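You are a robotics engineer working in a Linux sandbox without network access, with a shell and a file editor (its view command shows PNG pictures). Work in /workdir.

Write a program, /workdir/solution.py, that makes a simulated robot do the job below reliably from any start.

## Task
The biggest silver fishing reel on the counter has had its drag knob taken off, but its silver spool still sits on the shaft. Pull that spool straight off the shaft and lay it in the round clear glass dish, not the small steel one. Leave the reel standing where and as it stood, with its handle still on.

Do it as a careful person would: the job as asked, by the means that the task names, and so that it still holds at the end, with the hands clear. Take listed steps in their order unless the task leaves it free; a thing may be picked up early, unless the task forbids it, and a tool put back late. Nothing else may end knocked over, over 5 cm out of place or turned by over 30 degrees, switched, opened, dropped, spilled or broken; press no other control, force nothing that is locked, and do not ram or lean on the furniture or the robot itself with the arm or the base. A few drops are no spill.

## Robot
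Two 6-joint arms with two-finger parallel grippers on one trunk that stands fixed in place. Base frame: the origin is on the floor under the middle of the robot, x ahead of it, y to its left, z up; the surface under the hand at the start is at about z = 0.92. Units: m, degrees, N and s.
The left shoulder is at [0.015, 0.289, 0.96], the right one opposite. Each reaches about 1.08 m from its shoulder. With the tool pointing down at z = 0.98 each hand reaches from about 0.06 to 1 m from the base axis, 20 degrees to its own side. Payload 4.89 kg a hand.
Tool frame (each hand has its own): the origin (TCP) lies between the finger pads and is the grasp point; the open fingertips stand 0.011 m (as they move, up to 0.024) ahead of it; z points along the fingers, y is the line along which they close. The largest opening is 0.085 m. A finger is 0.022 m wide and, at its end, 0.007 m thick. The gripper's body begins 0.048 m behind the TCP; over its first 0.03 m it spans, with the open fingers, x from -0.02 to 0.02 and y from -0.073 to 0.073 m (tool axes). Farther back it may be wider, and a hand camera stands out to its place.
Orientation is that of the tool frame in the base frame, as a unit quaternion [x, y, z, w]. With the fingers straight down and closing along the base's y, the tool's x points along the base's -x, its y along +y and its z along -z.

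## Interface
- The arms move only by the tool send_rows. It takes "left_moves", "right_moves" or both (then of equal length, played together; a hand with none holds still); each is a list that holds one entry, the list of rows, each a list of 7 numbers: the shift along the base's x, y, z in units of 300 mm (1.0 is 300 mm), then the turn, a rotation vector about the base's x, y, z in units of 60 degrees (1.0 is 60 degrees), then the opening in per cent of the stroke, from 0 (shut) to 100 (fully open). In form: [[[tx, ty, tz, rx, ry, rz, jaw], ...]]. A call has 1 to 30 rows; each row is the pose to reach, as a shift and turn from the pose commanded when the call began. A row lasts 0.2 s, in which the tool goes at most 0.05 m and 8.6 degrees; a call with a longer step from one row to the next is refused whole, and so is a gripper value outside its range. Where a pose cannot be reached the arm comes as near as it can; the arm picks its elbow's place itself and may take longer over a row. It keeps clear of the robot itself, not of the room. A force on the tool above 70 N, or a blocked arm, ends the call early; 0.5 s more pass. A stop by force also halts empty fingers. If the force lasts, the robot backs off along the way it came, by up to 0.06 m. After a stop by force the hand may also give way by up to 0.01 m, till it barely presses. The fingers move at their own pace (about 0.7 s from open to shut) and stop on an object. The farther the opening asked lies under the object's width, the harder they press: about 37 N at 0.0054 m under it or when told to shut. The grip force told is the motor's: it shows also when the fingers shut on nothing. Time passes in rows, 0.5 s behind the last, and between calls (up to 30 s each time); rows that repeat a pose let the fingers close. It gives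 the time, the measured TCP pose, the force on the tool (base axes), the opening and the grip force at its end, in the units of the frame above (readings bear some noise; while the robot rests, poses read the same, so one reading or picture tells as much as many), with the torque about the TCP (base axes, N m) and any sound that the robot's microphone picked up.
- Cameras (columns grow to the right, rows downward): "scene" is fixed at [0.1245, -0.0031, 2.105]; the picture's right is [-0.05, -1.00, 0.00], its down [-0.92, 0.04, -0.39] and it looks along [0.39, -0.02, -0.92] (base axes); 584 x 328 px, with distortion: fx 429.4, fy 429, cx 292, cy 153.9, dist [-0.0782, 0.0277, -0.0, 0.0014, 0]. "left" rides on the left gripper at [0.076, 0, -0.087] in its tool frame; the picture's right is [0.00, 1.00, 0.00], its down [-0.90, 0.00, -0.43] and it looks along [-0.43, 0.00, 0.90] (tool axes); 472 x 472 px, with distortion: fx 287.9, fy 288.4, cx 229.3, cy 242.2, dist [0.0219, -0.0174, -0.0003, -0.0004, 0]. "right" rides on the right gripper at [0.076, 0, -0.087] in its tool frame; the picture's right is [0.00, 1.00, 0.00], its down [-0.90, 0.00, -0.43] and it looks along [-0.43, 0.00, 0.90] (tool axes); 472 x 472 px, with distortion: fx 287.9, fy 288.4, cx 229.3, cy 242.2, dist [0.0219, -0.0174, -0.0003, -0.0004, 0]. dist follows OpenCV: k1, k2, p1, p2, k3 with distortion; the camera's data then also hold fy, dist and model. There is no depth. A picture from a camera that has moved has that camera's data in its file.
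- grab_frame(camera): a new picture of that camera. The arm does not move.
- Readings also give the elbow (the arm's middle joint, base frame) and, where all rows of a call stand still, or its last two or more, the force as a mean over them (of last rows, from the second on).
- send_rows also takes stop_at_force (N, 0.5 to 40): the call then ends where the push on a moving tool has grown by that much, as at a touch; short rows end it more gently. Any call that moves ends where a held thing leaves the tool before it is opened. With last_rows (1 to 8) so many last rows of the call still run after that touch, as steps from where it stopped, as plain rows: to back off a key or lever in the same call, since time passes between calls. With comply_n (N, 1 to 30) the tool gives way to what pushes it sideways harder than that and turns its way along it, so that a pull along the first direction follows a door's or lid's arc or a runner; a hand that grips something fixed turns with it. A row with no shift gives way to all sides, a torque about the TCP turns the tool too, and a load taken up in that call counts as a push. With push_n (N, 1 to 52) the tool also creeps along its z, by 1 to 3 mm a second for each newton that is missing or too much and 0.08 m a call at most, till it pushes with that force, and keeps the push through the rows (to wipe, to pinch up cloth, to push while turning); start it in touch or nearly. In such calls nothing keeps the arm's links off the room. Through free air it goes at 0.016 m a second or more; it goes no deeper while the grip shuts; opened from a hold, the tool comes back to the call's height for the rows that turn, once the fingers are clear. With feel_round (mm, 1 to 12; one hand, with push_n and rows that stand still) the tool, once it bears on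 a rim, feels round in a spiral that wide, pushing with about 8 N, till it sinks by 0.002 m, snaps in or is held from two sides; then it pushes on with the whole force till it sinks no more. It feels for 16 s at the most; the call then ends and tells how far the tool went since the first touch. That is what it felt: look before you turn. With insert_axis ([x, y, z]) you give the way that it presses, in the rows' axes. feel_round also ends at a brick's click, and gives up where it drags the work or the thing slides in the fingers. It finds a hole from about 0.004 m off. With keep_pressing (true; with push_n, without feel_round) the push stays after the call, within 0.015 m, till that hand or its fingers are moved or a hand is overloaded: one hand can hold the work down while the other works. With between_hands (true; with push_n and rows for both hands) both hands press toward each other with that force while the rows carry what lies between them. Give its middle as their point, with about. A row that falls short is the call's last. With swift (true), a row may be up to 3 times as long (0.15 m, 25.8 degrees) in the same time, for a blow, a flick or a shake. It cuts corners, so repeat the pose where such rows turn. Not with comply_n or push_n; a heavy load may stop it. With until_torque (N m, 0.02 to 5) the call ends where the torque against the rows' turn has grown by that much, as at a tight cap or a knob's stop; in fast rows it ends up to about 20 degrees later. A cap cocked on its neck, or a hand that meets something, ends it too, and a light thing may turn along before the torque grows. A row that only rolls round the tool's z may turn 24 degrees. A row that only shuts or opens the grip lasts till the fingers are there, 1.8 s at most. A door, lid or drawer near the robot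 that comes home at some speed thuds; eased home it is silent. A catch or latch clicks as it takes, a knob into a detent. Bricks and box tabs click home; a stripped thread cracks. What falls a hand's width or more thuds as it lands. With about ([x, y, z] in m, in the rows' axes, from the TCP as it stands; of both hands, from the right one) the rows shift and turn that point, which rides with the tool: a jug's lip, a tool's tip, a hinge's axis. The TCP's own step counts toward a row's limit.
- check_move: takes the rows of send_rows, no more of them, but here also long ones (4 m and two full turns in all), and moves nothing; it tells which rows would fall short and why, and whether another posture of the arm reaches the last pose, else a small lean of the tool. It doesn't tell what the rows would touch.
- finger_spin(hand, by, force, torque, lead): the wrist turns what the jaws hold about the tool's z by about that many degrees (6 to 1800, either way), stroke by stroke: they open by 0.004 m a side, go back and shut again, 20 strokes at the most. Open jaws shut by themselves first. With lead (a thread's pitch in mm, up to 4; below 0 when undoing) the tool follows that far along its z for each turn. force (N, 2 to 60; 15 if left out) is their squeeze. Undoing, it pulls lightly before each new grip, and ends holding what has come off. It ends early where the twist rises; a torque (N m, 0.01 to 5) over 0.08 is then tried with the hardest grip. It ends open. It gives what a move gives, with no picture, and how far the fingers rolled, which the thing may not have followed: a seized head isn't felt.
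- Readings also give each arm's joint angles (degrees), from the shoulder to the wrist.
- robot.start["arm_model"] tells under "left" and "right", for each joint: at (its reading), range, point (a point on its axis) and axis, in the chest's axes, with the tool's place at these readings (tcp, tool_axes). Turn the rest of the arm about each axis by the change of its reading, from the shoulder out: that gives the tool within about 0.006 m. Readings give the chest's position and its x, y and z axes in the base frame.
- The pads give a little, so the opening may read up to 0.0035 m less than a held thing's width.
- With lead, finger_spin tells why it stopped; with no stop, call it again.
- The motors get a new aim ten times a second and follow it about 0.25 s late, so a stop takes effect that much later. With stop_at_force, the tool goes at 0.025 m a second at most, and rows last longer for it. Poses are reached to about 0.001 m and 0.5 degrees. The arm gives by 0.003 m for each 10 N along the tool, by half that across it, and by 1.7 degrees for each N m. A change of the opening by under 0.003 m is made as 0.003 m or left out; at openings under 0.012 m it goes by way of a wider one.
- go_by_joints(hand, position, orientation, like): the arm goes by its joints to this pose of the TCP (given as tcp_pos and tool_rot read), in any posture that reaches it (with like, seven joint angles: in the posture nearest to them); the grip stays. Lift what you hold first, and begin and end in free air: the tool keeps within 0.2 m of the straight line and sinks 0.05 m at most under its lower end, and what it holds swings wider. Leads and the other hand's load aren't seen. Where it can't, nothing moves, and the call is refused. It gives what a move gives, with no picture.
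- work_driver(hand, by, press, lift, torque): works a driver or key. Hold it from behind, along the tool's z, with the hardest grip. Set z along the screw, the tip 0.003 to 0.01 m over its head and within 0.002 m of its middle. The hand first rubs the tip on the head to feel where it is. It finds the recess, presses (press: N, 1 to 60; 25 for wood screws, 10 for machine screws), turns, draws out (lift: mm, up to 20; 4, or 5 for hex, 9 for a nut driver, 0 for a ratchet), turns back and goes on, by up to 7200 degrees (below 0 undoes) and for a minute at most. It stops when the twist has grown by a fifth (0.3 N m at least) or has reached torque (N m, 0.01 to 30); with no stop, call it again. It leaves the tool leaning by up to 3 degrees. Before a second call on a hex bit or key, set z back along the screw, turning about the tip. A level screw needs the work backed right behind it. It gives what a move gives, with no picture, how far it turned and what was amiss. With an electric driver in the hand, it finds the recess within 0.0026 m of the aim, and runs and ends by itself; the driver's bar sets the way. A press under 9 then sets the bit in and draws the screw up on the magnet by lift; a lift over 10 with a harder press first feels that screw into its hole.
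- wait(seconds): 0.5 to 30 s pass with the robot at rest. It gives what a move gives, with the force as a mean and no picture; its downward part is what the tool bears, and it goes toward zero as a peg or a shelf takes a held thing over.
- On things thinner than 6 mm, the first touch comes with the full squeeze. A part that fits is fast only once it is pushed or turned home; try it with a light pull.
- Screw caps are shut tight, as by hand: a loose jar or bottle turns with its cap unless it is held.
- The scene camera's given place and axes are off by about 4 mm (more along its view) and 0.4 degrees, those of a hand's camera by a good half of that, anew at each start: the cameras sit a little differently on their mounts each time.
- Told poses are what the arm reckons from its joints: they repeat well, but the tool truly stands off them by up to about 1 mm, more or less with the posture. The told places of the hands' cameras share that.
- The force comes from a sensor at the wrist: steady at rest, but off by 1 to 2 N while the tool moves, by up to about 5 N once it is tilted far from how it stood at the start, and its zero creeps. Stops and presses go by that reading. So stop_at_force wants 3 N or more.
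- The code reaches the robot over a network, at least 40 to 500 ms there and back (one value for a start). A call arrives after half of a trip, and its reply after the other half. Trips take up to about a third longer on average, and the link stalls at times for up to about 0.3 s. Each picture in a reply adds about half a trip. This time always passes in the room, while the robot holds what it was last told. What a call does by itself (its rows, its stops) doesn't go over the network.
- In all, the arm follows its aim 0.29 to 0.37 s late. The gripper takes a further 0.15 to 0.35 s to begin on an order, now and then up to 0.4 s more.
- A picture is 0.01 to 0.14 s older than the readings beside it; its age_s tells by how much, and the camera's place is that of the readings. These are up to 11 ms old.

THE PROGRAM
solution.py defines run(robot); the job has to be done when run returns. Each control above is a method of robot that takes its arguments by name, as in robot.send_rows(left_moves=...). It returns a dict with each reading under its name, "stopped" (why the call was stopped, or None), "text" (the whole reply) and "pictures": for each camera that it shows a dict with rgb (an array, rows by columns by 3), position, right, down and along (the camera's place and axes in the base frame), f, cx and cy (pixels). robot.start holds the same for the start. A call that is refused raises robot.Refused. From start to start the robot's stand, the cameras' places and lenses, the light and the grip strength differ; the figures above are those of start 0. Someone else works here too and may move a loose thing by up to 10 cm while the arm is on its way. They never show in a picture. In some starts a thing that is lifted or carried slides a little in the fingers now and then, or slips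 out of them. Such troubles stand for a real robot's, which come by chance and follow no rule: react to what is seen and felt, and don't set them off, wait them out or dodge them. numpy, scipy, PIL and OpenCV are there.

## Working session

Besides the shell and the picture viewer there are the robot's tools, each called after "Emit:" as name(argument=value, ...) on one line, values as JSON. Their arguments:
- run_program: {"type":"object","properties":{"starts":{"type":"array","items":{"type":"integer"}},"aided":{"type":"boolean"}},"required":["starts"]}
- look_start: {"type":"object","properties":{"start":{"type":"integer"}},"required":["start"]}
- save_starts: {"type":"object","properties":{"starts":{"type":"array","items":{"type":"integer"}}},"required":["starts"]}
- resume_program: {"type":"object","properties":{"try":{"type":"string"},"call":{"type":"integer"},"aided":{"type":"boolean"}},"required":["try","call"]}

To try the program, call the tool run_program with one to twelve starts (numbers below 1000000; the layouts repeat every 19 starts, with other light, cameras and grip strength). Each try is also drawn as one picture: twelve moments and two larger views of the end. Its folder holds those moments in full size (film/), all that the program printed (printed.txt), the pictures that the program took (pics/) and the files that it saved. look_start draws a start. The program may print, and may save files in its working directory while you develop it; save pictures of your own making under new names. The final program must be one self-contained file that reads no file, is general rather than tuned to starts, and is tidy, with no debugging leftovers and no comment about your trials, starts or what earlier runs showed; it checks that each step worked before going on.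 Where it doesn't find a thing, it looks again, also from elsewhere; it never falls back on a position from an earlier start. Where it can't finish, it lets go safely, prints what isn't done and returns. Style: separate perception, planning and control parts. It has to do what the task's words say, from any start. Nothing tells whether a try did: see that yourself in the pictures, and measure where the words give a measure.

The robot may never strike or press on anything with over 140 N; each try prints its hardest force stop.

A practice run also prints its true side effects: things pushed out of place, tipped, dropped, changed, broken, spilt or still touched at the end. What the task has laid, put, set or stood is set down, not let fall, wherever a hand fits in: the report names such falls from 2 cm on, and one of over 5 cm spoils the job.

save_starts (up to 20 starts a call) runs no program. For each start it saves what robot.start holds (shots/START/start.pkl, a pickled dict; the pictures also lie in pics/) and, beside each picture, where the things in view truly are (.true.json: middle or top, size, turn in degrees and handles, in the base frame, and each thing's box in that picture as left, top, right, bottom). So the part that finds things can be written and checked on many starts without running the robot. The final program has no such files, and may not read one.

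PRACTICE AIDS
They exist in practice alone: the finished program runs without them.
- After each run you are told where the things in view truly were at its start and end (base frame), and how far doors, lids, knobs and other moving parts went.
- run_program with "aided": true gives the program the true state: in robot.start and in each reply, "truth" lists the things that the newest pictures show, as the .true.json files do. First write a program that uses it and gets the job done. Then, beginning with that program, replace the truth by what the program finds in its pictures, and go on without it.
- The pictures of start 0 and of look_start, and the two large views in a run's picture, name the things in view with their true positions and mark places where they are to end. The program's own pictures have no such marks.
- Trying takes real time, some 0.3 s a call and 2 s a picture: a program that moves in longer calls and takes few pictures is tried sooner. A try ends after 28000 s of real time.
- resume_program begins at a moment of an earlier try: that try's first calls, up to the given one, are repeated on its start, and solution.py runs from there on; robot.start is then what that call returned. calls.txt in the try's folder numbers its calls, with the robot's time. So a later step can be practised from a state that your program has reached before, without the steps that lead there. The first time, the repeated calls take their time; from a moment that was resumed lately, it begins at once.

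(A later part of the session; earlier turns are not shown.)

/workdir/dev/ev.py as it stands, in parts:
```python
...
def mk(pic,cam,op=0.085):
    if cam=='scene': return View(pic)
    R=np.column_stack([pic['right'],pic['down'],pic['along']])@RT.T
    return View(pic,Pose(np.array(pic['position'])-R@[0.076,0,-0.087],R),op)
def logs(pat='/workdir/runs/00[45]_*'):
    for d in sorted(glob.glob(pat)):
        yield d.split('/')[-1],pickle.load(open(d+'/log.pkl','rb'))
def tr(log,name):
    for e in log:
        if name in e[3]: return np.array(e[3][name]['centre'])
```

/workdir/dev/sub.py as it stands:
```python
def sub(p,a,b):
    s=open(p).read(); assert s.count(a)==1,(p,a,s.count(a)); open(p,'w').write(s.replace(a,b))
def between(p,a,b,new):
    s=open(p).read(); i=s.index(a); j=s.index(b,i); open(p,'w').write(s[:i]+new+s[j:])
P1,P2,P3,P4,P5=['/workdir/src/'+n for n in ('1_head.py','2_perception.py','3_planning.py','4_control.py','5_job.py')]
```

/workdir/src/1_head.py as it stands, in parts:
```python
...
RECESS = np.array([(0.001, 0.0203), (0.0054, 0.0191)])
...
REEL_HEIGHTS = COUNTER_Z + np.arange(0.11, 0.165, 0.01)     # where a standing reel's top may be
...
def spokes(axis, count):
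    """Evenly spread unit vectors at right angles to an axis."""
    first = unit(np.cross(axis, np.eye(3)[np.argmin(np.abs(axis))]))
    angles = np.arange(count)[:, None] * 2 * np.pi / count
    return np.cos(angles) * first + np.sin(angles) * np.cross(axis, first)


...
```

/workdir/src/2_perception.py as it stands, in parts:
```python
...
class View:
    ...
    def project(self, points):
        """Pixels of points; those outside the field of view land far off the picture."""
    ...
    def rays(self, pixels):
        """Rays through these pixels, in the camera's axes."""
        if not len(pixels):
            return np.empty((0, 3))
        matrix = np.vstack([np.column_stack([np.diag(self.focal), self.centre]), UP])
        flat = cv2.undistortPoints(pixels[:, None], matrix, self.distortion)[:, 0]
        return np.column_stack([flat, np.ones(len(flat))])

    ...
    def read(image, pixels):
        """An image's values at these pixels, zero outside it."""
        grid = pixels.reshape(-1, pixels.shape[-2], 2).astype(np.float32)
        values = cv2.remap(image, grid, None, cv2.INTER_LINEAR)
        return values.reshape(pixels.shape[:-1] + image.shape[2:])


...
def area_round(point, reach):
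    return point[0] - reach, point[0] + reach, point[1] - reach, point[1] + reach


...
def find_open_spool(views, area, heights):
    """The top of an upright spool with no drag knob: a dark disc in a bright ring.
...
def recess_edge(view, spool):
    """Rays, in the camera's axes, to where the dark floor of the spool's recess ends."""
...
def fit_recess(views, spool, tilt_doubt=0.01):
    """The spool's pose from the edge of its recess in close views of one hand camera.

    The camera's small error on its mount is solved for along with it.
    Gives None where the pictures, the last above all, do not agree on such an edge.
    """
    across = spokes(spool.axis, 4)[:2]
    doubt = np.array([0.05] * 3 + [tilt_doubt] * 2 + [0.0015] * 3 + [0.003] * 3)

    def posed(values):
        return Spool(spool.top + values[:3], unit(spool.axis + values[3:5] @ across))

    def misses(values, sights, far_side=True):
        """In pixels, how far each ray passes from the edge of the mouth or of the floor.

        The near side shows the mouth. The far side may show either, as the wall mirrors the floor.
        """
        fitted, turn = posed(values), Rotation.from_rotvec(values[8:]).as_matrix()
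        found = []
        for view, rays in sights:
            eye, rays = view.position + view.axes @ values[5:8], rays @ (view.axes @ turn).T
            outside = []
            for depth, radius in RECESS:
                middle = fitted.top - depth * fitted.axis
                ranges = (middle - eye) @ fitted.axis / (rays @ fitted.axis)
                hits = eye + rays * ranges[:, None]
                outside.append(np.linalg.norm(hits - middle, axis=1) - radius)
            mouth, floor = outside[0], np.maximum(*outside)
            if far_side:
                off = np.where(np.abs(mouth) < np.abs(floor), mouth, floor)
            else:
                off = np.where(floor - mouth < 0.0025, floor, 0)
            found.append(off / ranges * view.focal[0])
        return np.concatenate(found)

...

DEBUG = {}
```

```bash
cd /workdir && cat src/5_job.py; ls dev runs; cat dev/build.sh dev/sub.py dev/t7.py dev/t8.py dev/t11.py
```

```text
# ------------------------------------------------------------------------------------- job

ATTEMPTS = 8
LOOKOUT_SHIFTS = ((0, 0), (0.12, 0.05), (-0.08, 0.16), (0.05, 0.26))
HOVER_HEIGHT = 0.045                            # over the grasp, for a last look
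RELEASE_OPENING = 0.068
STUCK_LOAD = 2.8                                # more than the spool alone weighs, in newtons
UNSEEN_SLIDE = 0.03                             # allowed for when the held spool does not show


class Unfinished(Exception):
    """The job cannot be carried on."""


class Setback(Unfinished):
    """A step went wrong; looking again and starting over may mend it."""


@dataclass
class Hold:
    """The hand's pose and the spool's when the fingers shut, and the load just before."""
    hand: Pose
    spool: Spool
    empty_load: float


class Job:
    """The steps of the job, and what has been seen so far."""

    def __init__(self, robot):
        self.robot = robot
        self.arms = [Arm(robot, side) for side in SIDES]
        self.arm = None             # the arm at work
        self.overview = None        # the counter as it looked before anything was touched
        self.place = None           # where the spool was last seen
        self.reel = None
        self.dish = None
        self.hold = None            # the latest grip on the spool

    @property
    def free_height(self):
        """A height of the TCP at which the empty hand passes over the reel."""
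        return (self.reel.top[2] if self.reel else REEL_HEIGHTS[-1] - 0.02) + 0.06

    def do(self):
        self.survey()
        for _ in range(ATTEMPTS):
            try:
                self.grip(*self.locate_spool())
                self.lay_in_dish(self.lift())
                return self.confirm()
            except Setback as reason:
                print(f"Looking again: {reason}.")
                self.let_go()
        raise Unfinished("every attempt went wrong")

    def look_over_counter(self, shift=(0, 0)):
        """Views from both hands, held high, and from the scene camera."""
        for arm in sorted(self.arms, key=lambda arm: arm is not self.arm):
            arm.rise_to(self.free_height)
            arm.move(lookout_pose(arm.side, shift))
        self.arm = None
        scene = look_from_above(self.robot)
        return [arm.look() for arm in self.arms] + [scene]

    def survey(self):
        """Find roughly where the reel and the dish are."""
        for shift in LOOKOUT_SHIFTS:
            views = self.look_over_counter(shift)
            self.overview = self.overview or views
            spool = find_open_spool(views[:2], COUNTER_AREA, REEL_HEIGHTS)
            dish = find_dish(views[:2], COUNTER_AREA)
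            self.place = spool.top if spool else self.place
            self.dish = self.dish if dish is None else dish
            if self.place is not None and self.dish is not None:
                return
        raise Unfinished(f"the {'reel' if self.place is None else 'glass dish'} was not found")

    def take_arm(self, *places):
        """Put the arm to work that has the shorter reach to these places, and park the other."""
        arm, other = sorted(self.arms, key=lambda arm: max(
            np.linalg.norm(from_shoulder(arm.side, place)) for place in places))
        if arm is not self.arm:
            other.rise_to(self.free_height)
            other.move(parking_pose(other.side))
            self.arm = arm

    def look_closely(self, place, swing=0.0):
        self.arm.rise_to(self.free_height)
        views = []
        for pose in viewing_poses(self.arm.side, place, self.free_height, swing):
            self.arm.move(pose)
            views.append(self.arm.look())
        return views

    def likely_places(self):
        """Where to look for the spool: where it last was, then wherever the counter has changed."""
        if self.place is not None:
            yield self.place, 0.0
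        for swing in np.radians([0, 45, -45]):
            views = self.look_over_counter()
            area = area_round(self.reel.top, SEARCH_REACH) if self.reel else COUNTER_AREA
            seated = find_open_spool(views[:2], area, REEL_HEIGHTS)
            dish = find_dish(views[:2], COUNTER_AREA)
            self.dish = self.dish if dish is None else dish
            if seated:
                yield seated.top, swing
            if self.hold:
                for place in find_changes(self.overview, views):
                    yield place, swing

    def locate_spool(self):
        """The spool's pose and the close views that show it, on the shaft or off it."""
        for place, swing in self.likely_places():
            self.take_arm(place, self.dish)
            views = self.look_closely(place, swing)
            if place[2] > COUNTER_Z + 1.5 * SPOOL_HEIGHT:
                spool = find_seated_spool(views, place)
                if spool:
                    self.measure_reel(views, spool)
            else:
                for view in views:
                    view.hide(self.reel.outline())
                spool = find_loose_spool(views, place)
            if spool and self.reel:
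                self.place = spool.middle
                return spool, views
        raise Unfinished("the spool was not found")

    def measure_reel(self, views, spool):
        bail, stem = find_bail(views, spool), find_stem(views, spool.top)
        if bail is not None and stem is not None:
            self.reel = Reel(spool.top, stem, bail)
        elif self.reel and not is_on_shaft(spool, self.reel):
            self.reel = None

    def choose_grasp(self, spool):
        for grasp in grasps(spool, self.reel, self.dish)[:30]:
            if self.arm.can_reach(grasp.pose.at_height(self.free_height), grasp.pose):
                return grasp
        raise Unfinished("the hand cannot get at the spool")

    def look_again(self, spool, views):
        """Add a view from where the hand is; gives the spool's pose if it has stayed put."""
        views.append(self.arm.look())
        seen = refit_spool(views, spool)
        if seen is None or np.linalg.norm(seen.top - spool.top) > 0.008:
            raise Setback("the spool is not where it was")
        return seen

    def grip(self, spool, views):
        """Come down over the spool, centre the fingers on it by sight and shut them."""
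        arm, grasp = self.arm, self.choose_grasp(spool)
        arm.set_jaw(grasp.opening)
        if not (arm.move(grasp.pose.at_height(self.free_height))
                and arm.move(grasp.pose.shifted(HOVER_HEIGHT * UP), 0.02)):
            raise Setback("the hand did not get over the spool")
        seen = self.look_again(spool, views)
        goal = grasp.pose.shifted(seen.middle - spool.middle)
        arm.move(goal.shifted(HOVER_HEIGHT * UP), 0.005)
        if arm.touches(goal):
            raise Setback("the fingers met something on their way down")
        seen = self.look_again(seen, views)
        arm.touches(grasp.pose.shifted(seen.middle - spool.middle))
        empty_load = arm.load()
        arm.set_jaw(0)
        if not arm.holds_spool():
            arm.set_jaw(grasp.opening)
            raise Setback("the fingers did not shut on the spool")
        self.hold, self.place = Hold(arm.pose, seen, empty_load), None

    def check_hold(self):
        """Where the held spool is now, and a view past it."""
        if not self.arm.holds_spool():
            raise Setback("the spool slipped out of the fingers")
        spool, view = self.hold.spool.moved(self.hold.hand, self.arm.pose), self.arm.look()
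        slide = find_slide(view, spool)
        spool = Spool(spool.top - (UNSEEN_SLIDE if slide is None else slide) * UP, spool.axis)
        view.hide(spool.outline())
        return spool, view

    def lift(self):
        """Draw the spool straight up till it is clear, making sure that the reel stays behind."""
        arm, hold = self.arm, self.hold
        seated = is_on_shaft(hold.spool, self.reel)
        arm.move(hold.hand.shifted(0.006 * UP), 0.002)
        if arm.holds_spool() and arm.load() - hold.empty_load > STUCK_LOAD:
            arm.move(hold.hand, 0.002)
            arm.set_jaw(RELEASE_OPENING)
            raise Setback("the spool did not come free")
        clear = (self.reel.top[2] if seated else DISH_RIM_Z) + CARRY_CLEARANCE
        for _ in range(5):
            spool, _ = self.check_hold()
            if spool.lowest > clear - 0.004:
                return spool
            arm.move(arm.pose.shifted((clear - spool.lowest) * UP), 0.008)
        raise Setback("the spool could not be lifted clear")

    def carry_over_dish(self, spool):
        arm = self.arm
        for placement in placements(arm.pose, spool, self.reel, self.dish):
            path = carry_path(arm.pose, spool, placement, self.reel)
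            if arm.can_reach(*path[::4], path[-1], placement):
                return arm.rise_to(path[0].position[2], 0.008) and arm.follow(path[1:])
        raise Unfinished("the dish is out of reach")

    def follow_dish(self, view):
        """Check on the dish with the spool in hand; if it does not show, look from elsewhere."""
        area = area_round(self.dish, SEARCH_REACH)
        dish = find_dish([view], area, least_seen=0.5)
        if dish is None:
            dish = find_dish([arm.look() for arm in self.arms if arm is not self.arm], area)
        if dish is None:
            self.arm.rise_to(self.free_height + 0.05)
            dish = find_dish([self.check_hold()[1]], area, least_seen=0.6)
        if dish is None:
            dish = find_dish([look_from_above(self.robot)], area)
        if dish is None:
            raise Setback("the glass dish is gone from view")
        if level_distance(dish, self.dish) > 0.012:
            self.dish = dish

    def lay_in_dish(self, spool):
        """Carry the spool low to the dish, set it down on its floor and open the fingers."""
        arm = self.arm
        for _ in range(5):
            self.carry_over_dish(spool)
            spool, view = self.check_hold()
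            self.follow_dish(view)
            if level_distance(spool.middle, self.dish) < 0.006:
                spool, _ = self.check_hold()
                touched = arm.touches(arm.pose.shifted((DISH_FLOOR_Z - 0.012 - spool.lowest) * UP))
                spool, _ = self.check_hold()
                if touched and spool.lowest < DISH_FLOOR_Z + 0.011:
                    arm.set_jaw(RELEASE_OPENING)
                    return self.let_go()
            spool, _ = self.check_hold()
        raise Setback("the spool could not be set down in the dish")

    def confirm(self):
        """See that the spool lies in the dish and that the reel stands as it stood."""
        views = self.look_closely(self.dish)
        dish = find_dish(views, area_round(self.dish, SEARCH_REACH))
        self.dish = self.dish if dish is None else dish
        spool = find_loose_spool(views, self.dish)
        if spool is None or not is_in_dish(spool, self.dish):
            raise Setback("the spool does not show in the dish")
        views = self.look_closely(self.reel.top)
        stem = find_stem(views, self.reel.top)
        if stem is None or abs(wrap(stem - self.reel.stem)) > np.radians(15):
            print("The spool is in the dish, but the reel does not show where and as it stood.")
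        else:
            print("Done: the spool is in the glass dish and the reel stands as it stood.")

    def let_go(self):
        """Set down whatever the hand holds, and raise the hand clear."""
        arm = self.arm
        if arm is None:
            return
        if arm.holds_spool():
            arm.touches(arm.pose.at_height(COUNTER_Z))
            arm.set_jaw(RELEASE_OPENING)
        arm.rise_to(self.free_height, 0.012)
        arm.set_jaw(FULL_OPENING)


def run(robot):
    job = Job(robot)
    try:
        job.do()
    except (Unfinished, robot.Refused) as reason:
        job.let_go()
        print(f"Not done, the spool has not been laid in the dish: {reason}.")
dev:
aided1.py
build.sh
ev.py
geo.py
h0.py
h_drop.py
h_weigh.py
lib.py
mont.py
quiet.py
rec.sh
show.sh
sub.py
t1.py
t10.py
t11.py
t2.py
t3.py
t4.py
t5.py
t6.py
t7.py
t8.py
t9.py
trace.py

runs:
002_start0
003_start0
004_start0
004_start1
004_start2
004_start3
004_start4
004_start5
005_start10
005_start11
005_start12
005_start13
005_start14
005_start15
005_start16
005_start17
005_start6
005_start7
005_start8
005_start9
006_start0
007_start3
008_start1
009_start1
010_start3
011_start0
011_start1
011_start3
011_start4
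012_start0
012_start1
012_start4
012_start6
013_start100
013_start101
013_start102
013_start103
013_start104
013_start105
013_start106
013_start107
013_start108
013_start109
013_start110
013_start111
014_start101
014_start103
014_start108
014_start111
#!/bin/bash
cd /workdir; cat src/[1-5]_*.py > solution.py
for h in "$@"; do cat dev/$h >> solution.py; done
python3 -c "import ast;ast.parse(open('solution.py').read())"
def sub(p,a,b):
    s=open(p).read(); assert s.count(a)==1,(p,a,s.count(a)); open(p,'w').write(s.replace(a,b))
def between(p,a,b,new):
    s=open(p).read(); i=s.index(a); j=s.index(b,i); open(p,'w').write(s[:i]+new+s[j:])
P1,P2,P3,P4,P5=['/workdir/src/'+n for n in ('1_head.py','2_perception.py','3_planning.py','4_control.py','5_job.py')]
exec(open('/workdir/dev/ev.py').read())
import sys
tiles=[]
for name,log in logs(sys.argv[1]):
    S=tr(log,'big reel spool'); S[2]=1.056
    row=[]
    for e in log[3:7]:
        v=mk(e[2],e[1],.065); c=v.project(S[None])[0]; w=int(.033*288/np.linalg.norm(v.position-S)); k=190/w; o=(c-w).astype(int)
        t=cv2.resize(np.array(e[2]['rgb'])[o[1]:o[1]+2*w,o[0]:o[0]+2*w],(380,380),interpolation=cv2.INTER_CUBIC)
        r=recess_edge(v,Spool(S,UP))
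        for p in v.project(v.position+r@v.axes.T): cv2.circle(t,tuple(((p-o+.5)*k).astype(int)),2,(255,0,0),-1)
        row.append(t)
    tiles.append(np.hstack(row))
cv2.imwrite('/tmp/a.png',np.vstack(tiles)[...,::-1])
exec(open('/workdir/dev/ev.py').read())
import sys
for name,log in logs(sys.argv[1]):
    S=tr(log,'big reel spool'); S[2]=1.056
    V=[mk(e[2],e[1]) for e in log[3:5]]
    f=find_seated_spool(V,S+[.004,0,-.006]); print(name,None if f is None else (np.round((f.top-S)*1e3,1),f.axis),'%.2f'%DEBUG['miss'][0])
exec(open('/workdir/dev/ev.py').read())
import sys
for name,log in logs(sys.argv[1]):
    S=tr(log,'big reel spool'); S[2]=1.056
    V=[mk(e[2],e[1]) for e in log[3:5]]
    r=find_open_spool(V,area_round(S+[.003,.001,0],.05),REEL_HEIGHTS); out=[]
    for td in (0.01,0.2):
      for dz in (0,0.004,0.008):
        f=fit_recess(V,Spool(r.top+dz*UP,UP),td)
        out.append('%-17s'%('None' if f is None else '%4.1f %4.1f %2.0f %4.1f'%(level_distance(f.top,S)*1e3,(f.top-S)[2]*1e3,np.degrees(np.arccos(f.axis[2])),DEBUG['miss'][2])))
    print(name[4:].ljust(9),'%3.0f'%((r.top-S)[2]*1e3),'|'.join(out))
```

```bash
cd /workdir && cat dev/ev.py dev/t3.py dev/trace.py dev/quiet.py dev/h_drop.py; python3 dev/t7.py 'runs/014_start1[01][13]'
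```

```text
import sys,glob,pickle,time,types
import numpy as np
np.set_printoptions(precision=4,suppress=True,linewidth=160)
src=''.join(open(f).read() for f in sorted(glob.glob('/workdir/src/[1-3]_*.py')))
exec(src,globals())
CA=unit([-0.43,0,0.90]); RT=np.column_stack([[0,1,0],np.cross(CA,[0,1,0]),CA])
def mk(pic,cam,op=0.085):
    if cam=='scene': return View(pic)
    R=np.column_stack([pic['right'],pic['down'],pic['along']])@RT.T
    return View(pic,Pose(np.array(pic['position'])-R@[0.076,0,-0.087],R),op)
def logs(pat='/workdir/runs/00[45]_*'):
    for d in sorted(glob.glob(pat)):
        yield d.split('/')[-1],pickle.load(open(d+'/log.pkl','rb'))
def tr(log,name):
    for e in log:
        if name in e[3]: return np.array(e[3][name]['centre'])
exec(open('/workdir/dev/ev.py').read())
data=[]
for name,log in logs():
    S=tr(log,'big reel spool'); S[2]=1.056
    V=[mk(e[2],e[1],{'hover':0.065,'down':0.065,'shut':0.057}.get(e[0],0.085)) for e in log[:8]]
    data.append((name,S,V))
def ev(sel,show=False):
    E=[];c=0
    for name,S,V in data:
        f=fit_recess([V[i] for i in sel],Spool(S+[0.002,-0.001,0.003],UP))
        if f is None: print('fail',name); continue
        E.append((f.top-S)*1e3); c+=DEBUG['miss'][2]
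        if show: print(name,np.round(E[-1],1),'%.2f'%DEBUG['miss'][0],np.round(DEBUG['miss'][1][5:8]*1e3,1))
    return np.mean(E,0).round(2),np.std(E,0).round(2),round(c)
if __name__=='__main__':
  for d in (0.005,0.0065,0.008,0.0095):
    for r1,r2 in ((0.0190,0.0185),(0.0190,0.019),(0.0186,0.0186),(0.0194,0.019),(0.0186,0.0182)):
        RECESS[:]=[(0.001,r1),(d,r2)]
        print(d,r1,r2,*ev([3,4,5,6]))

# ---- dev tracing
import pickle as _pk, time as _t
np.set_printoptions(precision=4, suppress=True)
LOG = []; TRUTH = {}; VERB = globals().get('VERB', 1)
def P(*a):
    if VERB: print(*a)
    with open('trace.txt', 'a') as f: print(*a, file=f)
def _fmt(x):
    if isinstance(x, Spool): return 'Spool(%s ax %s)' % (x.middle.round(4), x.axis.round(2))
    if isinstance(x, (float, np.floating)): return '%.4f' % x
    if isinstance(x, tuple): return '(' + ', '.join(_fmt(y) for y in x) + ')'
    if isinstance(x, View): return 'view'
    if isinstance(x, list): return '[' + ', '.join(_fmt(y) for y in x) + ']'
    return str(x)
def _wrap(name):
    f = globals()[name]
    def g(*a, **k):
        t = _t.process_time(); r = f(*a, **k)
        extra = ''
        if name == 'find_dish': extra = '%.2f' % DEBUG['dish'][0].max()
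        if name == 'find_stem': extra = '%.2f' % DEBUG['stem'].max()
        if name == 'find_loose_spool': extra = str([round(float(x[1]), 2) for x in DEBUG['loose']])
        if name == 'fit_recess' and 'miss' in DEBUG: extra = '%.2f' % DEBUG['miss'][0]
        P(' ', name, _fmt(r), extra, '%.1fs' % (_t.process_time() - t))
        return r
    globals()[name] = g
for _n in 'find_open_spool fit_recess find_bail find_stem find_dish find_changes find_loose_spool refit_spool find_slide'.split(): _wrap(_n)
def _wrapm(cls, name):
    f = getattr(cls, name)
    def g(self, *a, **k):
        P('>', name, 't=%.0f' % max(x.readings['time'] for x in self.arms), {n[:14]: (TRUTH[n]['centre'], TRUTH[n].get('tilt')) for n in ('big reel spool',) if n in TRUTH} or '')
        return f(self, *a, **k)
    setattr(cls, name, g)
for _n in 'survey locate_spool grip lift lay_in_dish confirm let_go'.split(): _wrapm(Job, _n)
_follow = Arm.follow
def follow(self, poses, **o):
    ok = _follow(self, poses, **o)
    if not ok: P('   short', self.side, self.readings['stopped'], 'at', self.pose.position, 'goal', poses[-1].position, 'op', self.opening)
    snd = [l[:70] for l in self.readings['text'].split('\n') if 'sound' in l or 'heard' in l]
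    if snd: P('   ', snd)
    return ok
Arm.follow = follow
_load = Arm.load
def load(self):
    r = _load(self); P('   load %.2f op %.4f' % (r, self.opening), self.pose.position); return r
Arm.load = load
_reach = Arm.can_reach
def can_reach(self, *p):
    r = _reach(self, *p)
    if not r: P('   no reach', p[-1].position)
    return r
Arm.can_reach = can_reach
_run = run
def run(robot):
    grab = robot.grab_frame
    class R:
        def __getattr__(s, n): return getattr(robot, n)
        def grab_frame(s, camera):
            g = grab(camera=camera); T = {t['name']: t for t in g.get('truth', [])}; TRUTH.update(T)
            LOG.append(('', camera, g['pictures'][camera], T)); return g
    try: _run(R())
    finally: _pk.dump(LOG, open('log.pkl', 'wb'))
VERB = 0

_cod = Job.carry_over_dish
def cod(self, spool):
    if getattr(self, 'dropped', 0): return _cod(self, spool)
    self.dropped = 1
    rng = np.random.default_rng(int(np.sum(self.robot.start['pictures']['scene']['rgb'])))
    arm = self.arm
    path = carry_path(arm.pose, spool, placements(arm.pose, spool, self.reel, self.dish)[0], self.reel)
    k = int(rng.integers(2, len(path) - 5)); P('DROP at', k, len(path), path[k].position)
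    rows = arm.rows(path[1:])
    for r in rows[arm.side + '_moves'][0][k - 2:]: r[6] = 78
    arm.readings = self.robot.send_rows(**rows); arm.jaw = 0.066; arm.set_jaw(0)
Job.carry_over_dish = cod
VERB = 0
```

View /tmp/a.png

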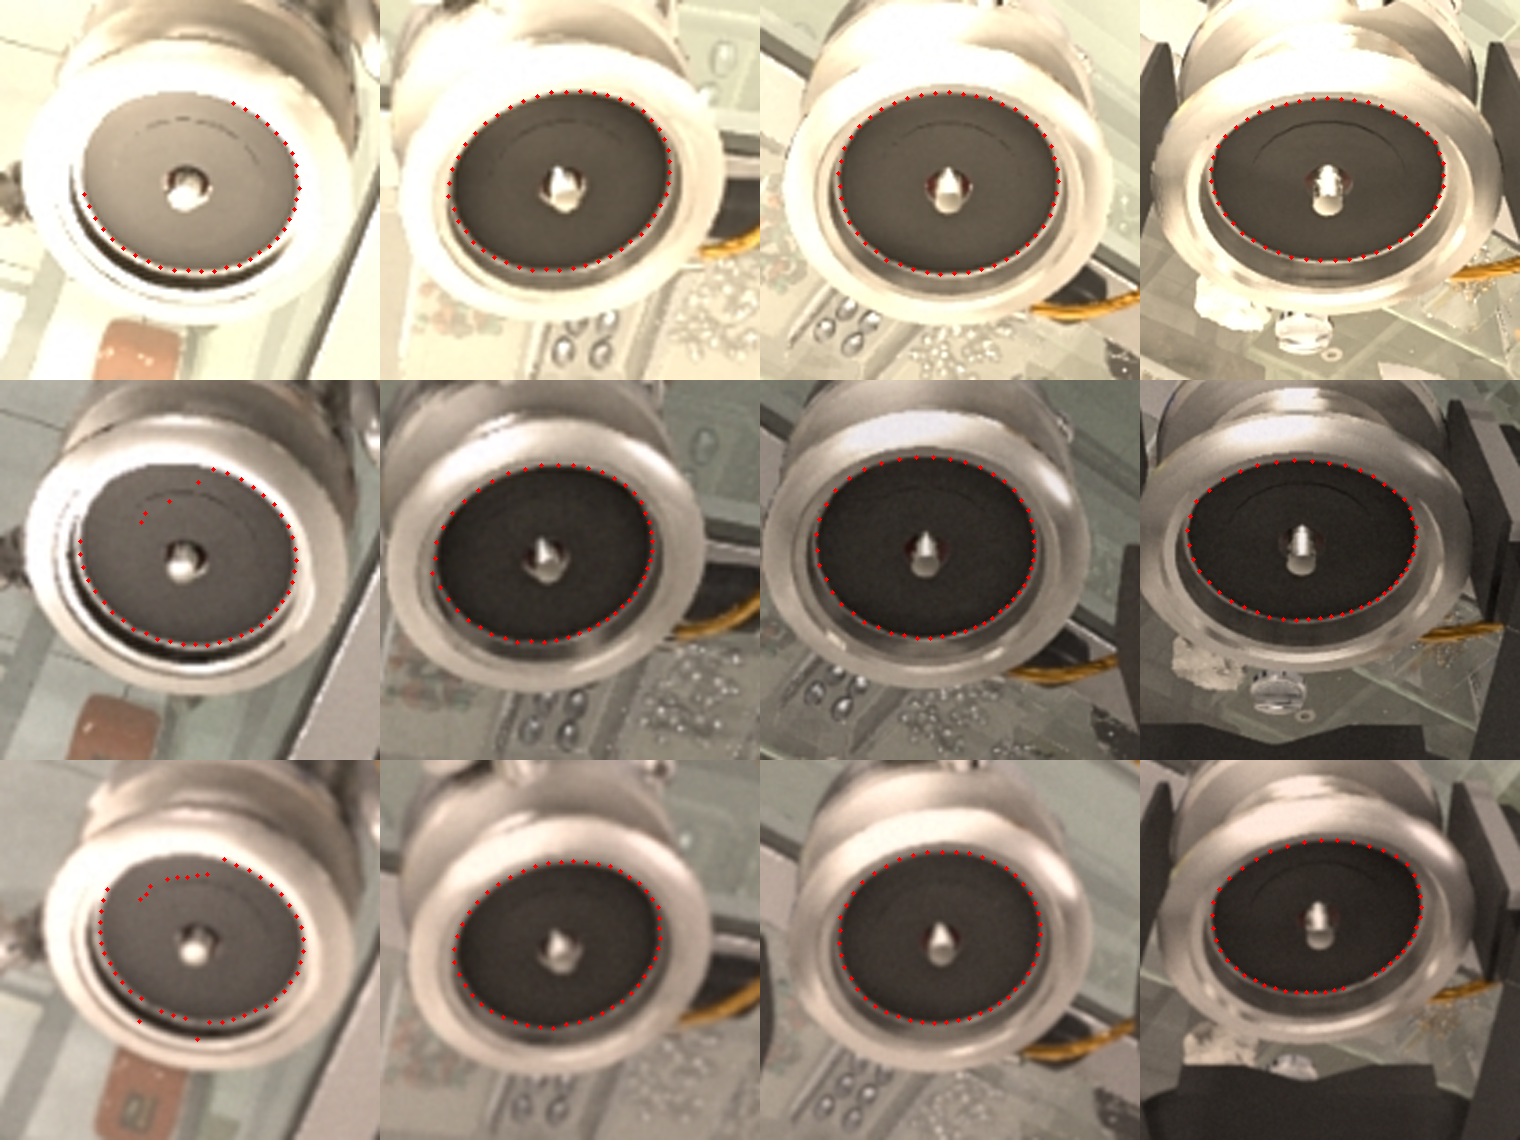

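```bash
cd /workdir && cat > dev/t12.py <<'E'
exec(open('/workdir/dev/ev.py').read())
import sys
def load():
    D=[]
    for pat in ('runs/00[45]_*','runs/01[1-9]_*'):
        for name,log in logs(pat):
            S=tr(log,'big reel spool'); S[2]=1.056
            V=[mk(e[2],e[1],.085 if i<2 else .065) for i,e in enumerate(log[3:7])]
            if any(e[1]!='left' for e in log[3:7]) or len(V)<4: continue
            D.append((name,S,V))
    return D
D=load()
def ev(show=False):
    E=[];E4=[];W=[];fails=[]
    for name,S,V in D:
        r=find_open_spool(V[:2],area_round(S+[.003,.001,0],.05),REEL_HEIGHTS)
        if r is None: fails.append(name+'R'); continue
        f=fit_recess(V[:2],r)
        if f is None: fails.append(name); continue
        m=DEBUG['miss']
        g=fit_recess(V,f)
        E.append((f.top-S)*1e3); W.append(m[0])
        if g is None: fails.append(name+'4')
        else: E4.append((g.top-S)*1e3)
        if show: print(name,E[-1].round(1),'%.2f %.1f'%(m[0],m[2]),None if g is None else E4[-1].round(1))
    print(len(D),'fails',fails)
    for X in (E,E4): print(' mean',np.mean(X,0).round(2),'sd',np.std(X,0).round(2),'max',np.abs(X).max(0).round(1))
    print(' miss',np.mean(W).round(2),np.max(W).round(2))
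if __name__=='__main__': ev(len(sys.argv)>1)
E
python3 dev/t12.py
cat > /tmp/e.py <<'E'
exec(open('/workdir/dev/sub.py').read())
between(P2,'def recess_edge','def fit_recess','''def recess_edge(view, spool):
    """Rays, in the camera's axes, to where the dark floor of the spool's recess ends."""
    radii = np.arange(0.008, 0.0262, 0.0002)
    offsets = spokes(spool.axis, 48)[:, None] * radii[:, None]
    pixels = view.project(spool.top - spool.axis * RECESS[:, 0].mean() + offsets)
    grey = np.exp(view.read(view.grey, pixels))
    # Glare lights the floor unevenly, so its shade is taken as a slope.
    terms = np.dstack([np.ones(grey.shape), offsets])
    inner = (radii > 0.009) & (radii < 0.014)
    shade = terms @ np.linalg.lstsq(terms[:, inner].reshape(-1, 4), grey[:, inner].ravel(), 1e-6)[0]
    dark, bright = np.median(grey[:, inner]), np.median(grey[:, radii > 0.022])
    if bright < 1.2 * dark:
        return np.empty((0, 3))
    lit = (grey > np.maximum(shade, dark) + 0.13 * (bright - dark)) & (radii > 0.011)
    slope = np.gradient(cv2.GaussianBlur(grey, (0, 0), 1.5, sigmaY=0.1), axis=1)
    crest = (slope >= np.roll(slope, -1, 1)) & (np.cumsum(lit, 1) > 0)
    first = crest.argmax(1)
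    rows = np.arange(len(first))
    good = (radii[first] > 0.012) & (view.read(view.clear, pixels)[rows, first] > 0.99)
    return view.rays(pixels[rows, first][good])


''')
E
cp src/2_perception.py /tmp/p2_old.py; python3 /tmp/e.py; python3 dev/t12.py;  python3 dev/t7.py 'runs/014_start1[01][13]'
```

```text
40 fails ['014_start111']
 mean [ 0.33  0.03 -0.02] sd [0.7  0.64 2.13] max [1.7 1.4 6. ]
 mean [0.37 0.11 0.45] sd [0.67 0.66 1.99] max [1.6 1.4 6.9]
 miss 0.22 0.55
40 fails []
 mean [0.34 0.12 0.04] sd [0.69 0.62 2.15] max [1.6 1.4 6.1]
 mean [0.36 0.15 0.35] sd [0.65 0.65 2.12] max [1.6 1.4 6.9]
 miss 0.2 0.62
```

View /tmp/a.png

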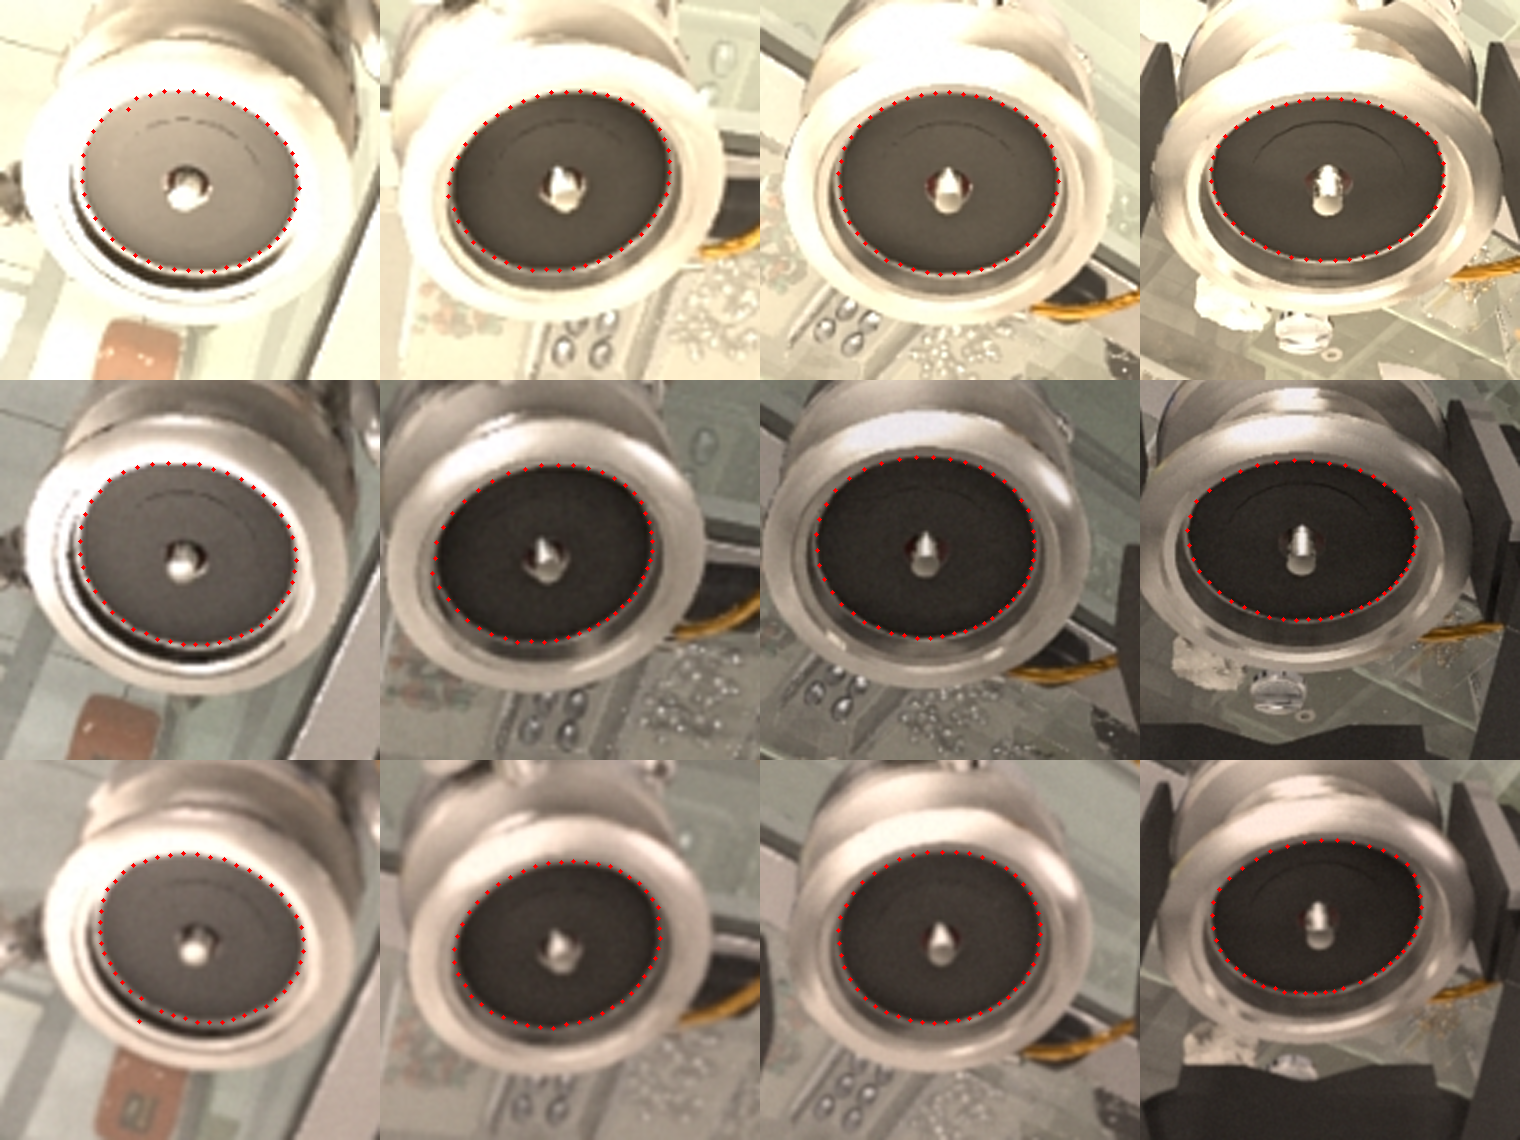

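```bash
cd /workdir; python3 dev/t12.py 1
```

```text
004_start0 [0.7 1.3 0.8] 0.11 1.7 [0.7 1.3 1.3]
004_start1 [ 1.6 -0.2 -1.8] 0.21 4.0 [ 1.4 -0.1 -1.9]
004_start2 [ 0.6 -0.1 -3. ] 0.15 3.9 [ 0.7 -0.1 -3.2]
004_start3 [-0.5 -0.6  0.2] 0.14 1.2 [-0.4 -0.5  0.9]
004_start4 [ 0.4 -0.7 -1.5] 0.10 1.0 [ 0.4 -0.5 -0.5]
004_start5 [ 0.5  1.3 -2.8] 0.24 2.4 [ 0.4  1.3 -2.5]
005_start10 [ 1.6 -0.2  0.3] 0.14 4.0 [ 1.6 -0.2 -0.1]
005_start11 [-0.7  0.5 -1.6] 0.13 5.0 [-0.7  0.5 -1.8]
005_start12 [0.2 0.5 0.9] 0.15 1.2 [-0.1  0.5  0.2]
005_start13 [ 0.8 -0.1  1.1] 0.23 5.4 [ 0.9 -0.3  0.1]
005_start14 [0.9 0.4 1.8] 0.18 8.8 [1.  0.4 2.5]
005_start15 [-0.7  0.3  5.5] 0.11 1.1 [-0.6  0.2  4.9]
005_start16 [-0.2  0.7  3.7] 0.13 2.0 [-0.2  0.9  4.3]
005_start17 [-0.4  0.5 -2.1] 0.15 1.7 [-0.3  0.7 -0.6]
005_start6 [1.1 0.2 1.4] 0.14 0.8 [0.9 0.3 0.7]
005_start7 [ 0.6 -0.9  6.1] 0.16 4.9 [ 0.5 -0.9  6.9]
005_start8 [0.  1.4 1.3] 0.15 1.3 [0.1 1.4 2.3]
005_start9 [ 1.3 -0.8  2.5] 0.17 3.2 [ 1.  -0.7  1.7]
011_start0 [ 0.4  0.9 -0.3] 0.16 1.8 [ 0.5  1.1 -0.2]
011_start3 [-0.6 -0.6 -0.4] 0.17 1.2 [-0.4 -0.5  0.1]
011_start4 [ 0.2 -0.6 -1.4] 0.16 1.3 [ 0.1 -0.6 -0.5]
012_start0 [0.6 1.2 0.2] 0.13 1.8 [0.6 1.2 0.5]
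012_start1 [ 1.5 -0.1 -0.5] 0.29 5.2 [ 1.4 -0.2 -0.1]
012_start4 [-0.1 -0.5 -1.3] 0.15 1.1 [ 0.1 -0.6 -0.4]
012_start6 [ 1.  -0.2  1.3] 0.15 0.9 [0.8 0.  0.4]
013_start100 [-1.1  0.1 -1.8] 0.47 7.5 [-0.8  0.3 -2. ]
013_start101 [-0.3  0.2  1.6] 0.23 2.8 [-0.6  0.4  1.2]
013_start102 [ 1.3 -0.3  2.1] 0.27 4.4 [1.4 0.2 3.2]
013_start103 [ 0.8 -0.7 -1.4] 0.18 5.1 [ 1.2 -1.   0.2]
013_start104 [-0.3  0.6  0. ] 0.25 3.9 [-0.2  0.6  0.8]
013_start105 [ 0.3  0.7 -0.8] 0.28 3.9 [ 0.2  0.6 -1. ]
013_start106 [ 0.7 -0.   2. ] 0.17 1.6 [0.6 0.4 1.9]
013_start107 [-0.3 -0.6 -0.1] 0.18 1.6 [-0.2 -0.4 -0.1]
013_start108 [ 0.2  0.8 -1.3] 0.29 3.8 [0.3 0.7 0.3]
013_start109 [ 0.4  0.3 -3.5] 0.19 2.1 [ 0.6  0.1 -2.7]
013_start110 [-0.7 -0.2 -0.9] 0.13 2.2 [-0.3 -0.3 -0.4]
014_start101 [-0.2  0.1  1.7] 0.20 2.3 [-0.5  0.4  1.4]
014_start103 [ 0.8 -0.9 -1.2] 0.16 4.3 [ 1.4 -1.1  0.5]
014_start108 [ 0.3  0.8 -1.1] 0.26 4.1 [0.3 0.7 0.4]
014_start111 [ 0.9  0.2 -3.9] 0.62 14.3 [ 0.7 -0.2 -4.7]
40 fails []
 mean [0.34 0.12 0.04] sd [0.69 0.62 2.15] max [1.6 1.4 6.1]
 mean [0.36 0.15 0.35] sd [0.65 0.65 2.12] max [1.6 1.4 6.9]
 miss 0.2 0.62
```

```bash
cd /workdir && cp src/2_perception.py /tmp/p2_b.py && cat > /tmp/e.py <<'E'
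exec(open('/workdir/dev/sub.py').read())
sub(P2,"[0.0015] * 3 + [0.003] * 3)","[0.0015] * 3 + [0.003] * 3 + [BIAS])")
sub(P2,"Rotation.from_rotvec(values[8:])","Rotation.from_rotvec(values[8:11])")
sub(P2,"outside.append(np.linalg.norm(hits - middle, axis=1) - radius)","outside.append((np.linalg.norm(hits - middle, axis=1) - radius) / ranges * view.focal[0] + values[11])")
sub(P2,"floor - mouth < 0.0025","(floor - mouth) * ranges / view.focal[0] < 0.0025")
sub(P2,"found.append(off / ranges * view.focal[0])","found.append(off)")
sub(P2,"DEBUG = {}","DEBUG = {}; BIAS=0.5")
E
python3 /tmp/e.py; cat > /tmp/t.py <<'E'
__name__='x'
exec(open('/workdir/dev/t12.py').read())
for BIAS in (0.01,0.3,0.8): print(BIAS); ev()
BIAS=.5;ev(True)
E
python3 /tmp/t.py
```

```text
0.01
40 fails []
 mean [0.34 0.12 0.05] sd [0.69 0.62 2.15] max [1.6 1.4 6.1]
 mean [0.36 0.15 0.35] sd [0.65 0.64 2.12] max [1.6 1.4 6.9]
 miss 0.2 0.64
0.3
40 fails []
 mean [0.35 0.12 0.1 ] sd [0.69 0.63 2.03] max [1.6 1.4 5.5]
 mean [0.35 0.14 0.41] sd [0.66 0.65 2.08] max [1.6 1.4 6.9]
 miss 0.18 0.47
0.8
40 fails []
 mean [0.36 0.12 0.16] sd [0.69 0.64 2.06] max [1.6 1.4 4.8]
 mean [0.35 0.14 0.46] sd [0.65 0.64 2.04] max [1.6 1.4 6.9]
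 miss 0.16 0.29
004_start0 [ 0.7  1.3 -0. ] 0.11 1.4 [0.7 1.3 1.3]
004_start1 [ 1.6 -0.1 -0.2] 0.19 3.2 [ 1.4 -0.1 -1.7]
004_start2 [ 0.6 -0.1 -1.3] 0.13 3.1 [ 0.7 -0.1 -3. ]
004_start3 [-0.5 -0.6 -0.3] 0.14 1.2 [-0.4 -0.5  1. ]
004_start4 [ 0.4 -0.7 -1.9] 0.11 1.0 [ 0.4 -0.6 -0.3]
004_start5 [ 0.5  1.3 -1.5] 0.23 1.8 [ 0.4  1.3 -2.4]
005_start10 [ 1.6 -0.2 -0.7] 0.14 3.7 [ 1.6 -0.2 -0.4]
005_start11 [-0.7  0.5 -1.5] 0.14 4.9 [-0.7  0.5 -1.8]
005_start12 [0.2 0.5 1.3] 0.15 1.0 [-0.1  0.6  0.1]
005_start13 [ 0.8 -0.1  2.7] 0.19 4.6 [ 0.8 -0.3  0. ]
005_start14 [1.  0.4 0.8] 0.16 8.5 [1.  0.4 2.4]
005_start15 [-0.7  0.3  5. ] 0.11 1.1 [-0.6  0.2  4.7]
005_start16 [-0.2  0.7  3.6] 0.14 2.0 [-0.2  0.8  4.4]
005_start17 [-0.4  0.5 -2.9] 0.13 1.4 [-0.4  0.6 -0.2]
005_start6 [1.1 0.2 1.8] 0.14 0.9 [0.9 0.3 0.5]
005_start7 [ 0.7 -0.9  4.5] 0.15 4.0 [ 0.6 -0.9  6.9]
005_start8 [0.1 1.4 0.6] 0.12 1.1 [0.1 1.4 2.4]
005_start9 [ 1.3 -0.7  4. ] 0.17 2.6 [ 0.9 -0.7  1.6]
011_start0 [ 0.4  0.9 -0.8] 0.12 1.5 [ 0.6  1.1 -0.2]
011_start3 [-0.6 -0.6 -0.5] 0.16 1.2 [-0.4 -0.5  0.3]
011_start4 [ 0.2 -0.5 -1.2] 0.15 1.3 [ 0.2 -0.6 -0.3]
012_start0 [ 0.5  1.2 -0.4] 0.15 1.6 [0.6 1.2 0.5]
012_start1 [ 1.6 -0.1  0.9] 0.23 3.7 [ 1.3 -0.2  0.3]
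012_start4 [-0.1 -0.5 -1.2] 0.12 1.0 [ 0.1 -0.7 -0.2]
012_start6 [ 1.1 -0.2  1.6] 0.13 0.8 [0.7 0.  0.4]
013_start100 [-0.8  0.1 -0.2] 0.33 5.2 [-0.8  0.2 -1.4]
013_start101 [-0.3  0.1  1.9] 0.21 2.5 [-0.6  0.4  1.4]
013_start102 [ 1.3 -0.2  0.9] 0.20 3.2 [1.4 0.2 3.4]
013_start103 [ 0.8 -0.7 -1.4] 0.19 5.1 [ 1.2 -1.   0.3]
013_start104 [-0.5  0.7 -0.9] 0.21 3.1 [-0.2  0.6  0.7]
013_start105 [0.4 0.6 0.5] 0.18 3.0 [ 0.2  0.6 -0.7]
013_start106 [ 0.7 -0.   1.9] 0.16 1.5 [0.6 0.3 2. ]
013_start107 [-0.3 -0.6  0.4] 0.14 1.4 [-0.2 -0.4 -0. ]
013_start108 [ 0.1  0.9 -2.6] 0.14 2.4 [0.3 0.7 0.4]
013_start109 [ 0.5  0.3 -2.8] 0.17 1.7 [ 0.6  0.1 -2.5]
013_start110 [-0.7 -0.2 -0.8] 0.16 2.3 [-0.3 -0.3 -0.4]
014_start101 [-0.2  0.1  2. ] 0.19 2.2 [-0.5  0.3  1.5]
014_start103 [ 0.7 -0.8 -1.4] 0.15 4.3 [ 1.4 -1.1  0.6]
014_start108 [ 0.2  0.8 -2.6] 0.22 2.7 [0.3 0.7 0.4]
014_start111 [ 1.2  0.1 -1.6] 0.34 8.2 [ 0.6 -0.2 -4.3]
40 fails []
 mean [0.36 0.12 0.14] sd [0.69 0.63 1.97] max [1.6 1.4 5. ]
 mean [0.35 0.14 0.44] sd [0.65 0.64 2.05] max [1.6 1.4 6.9]
 miss 0.17 0.34
```

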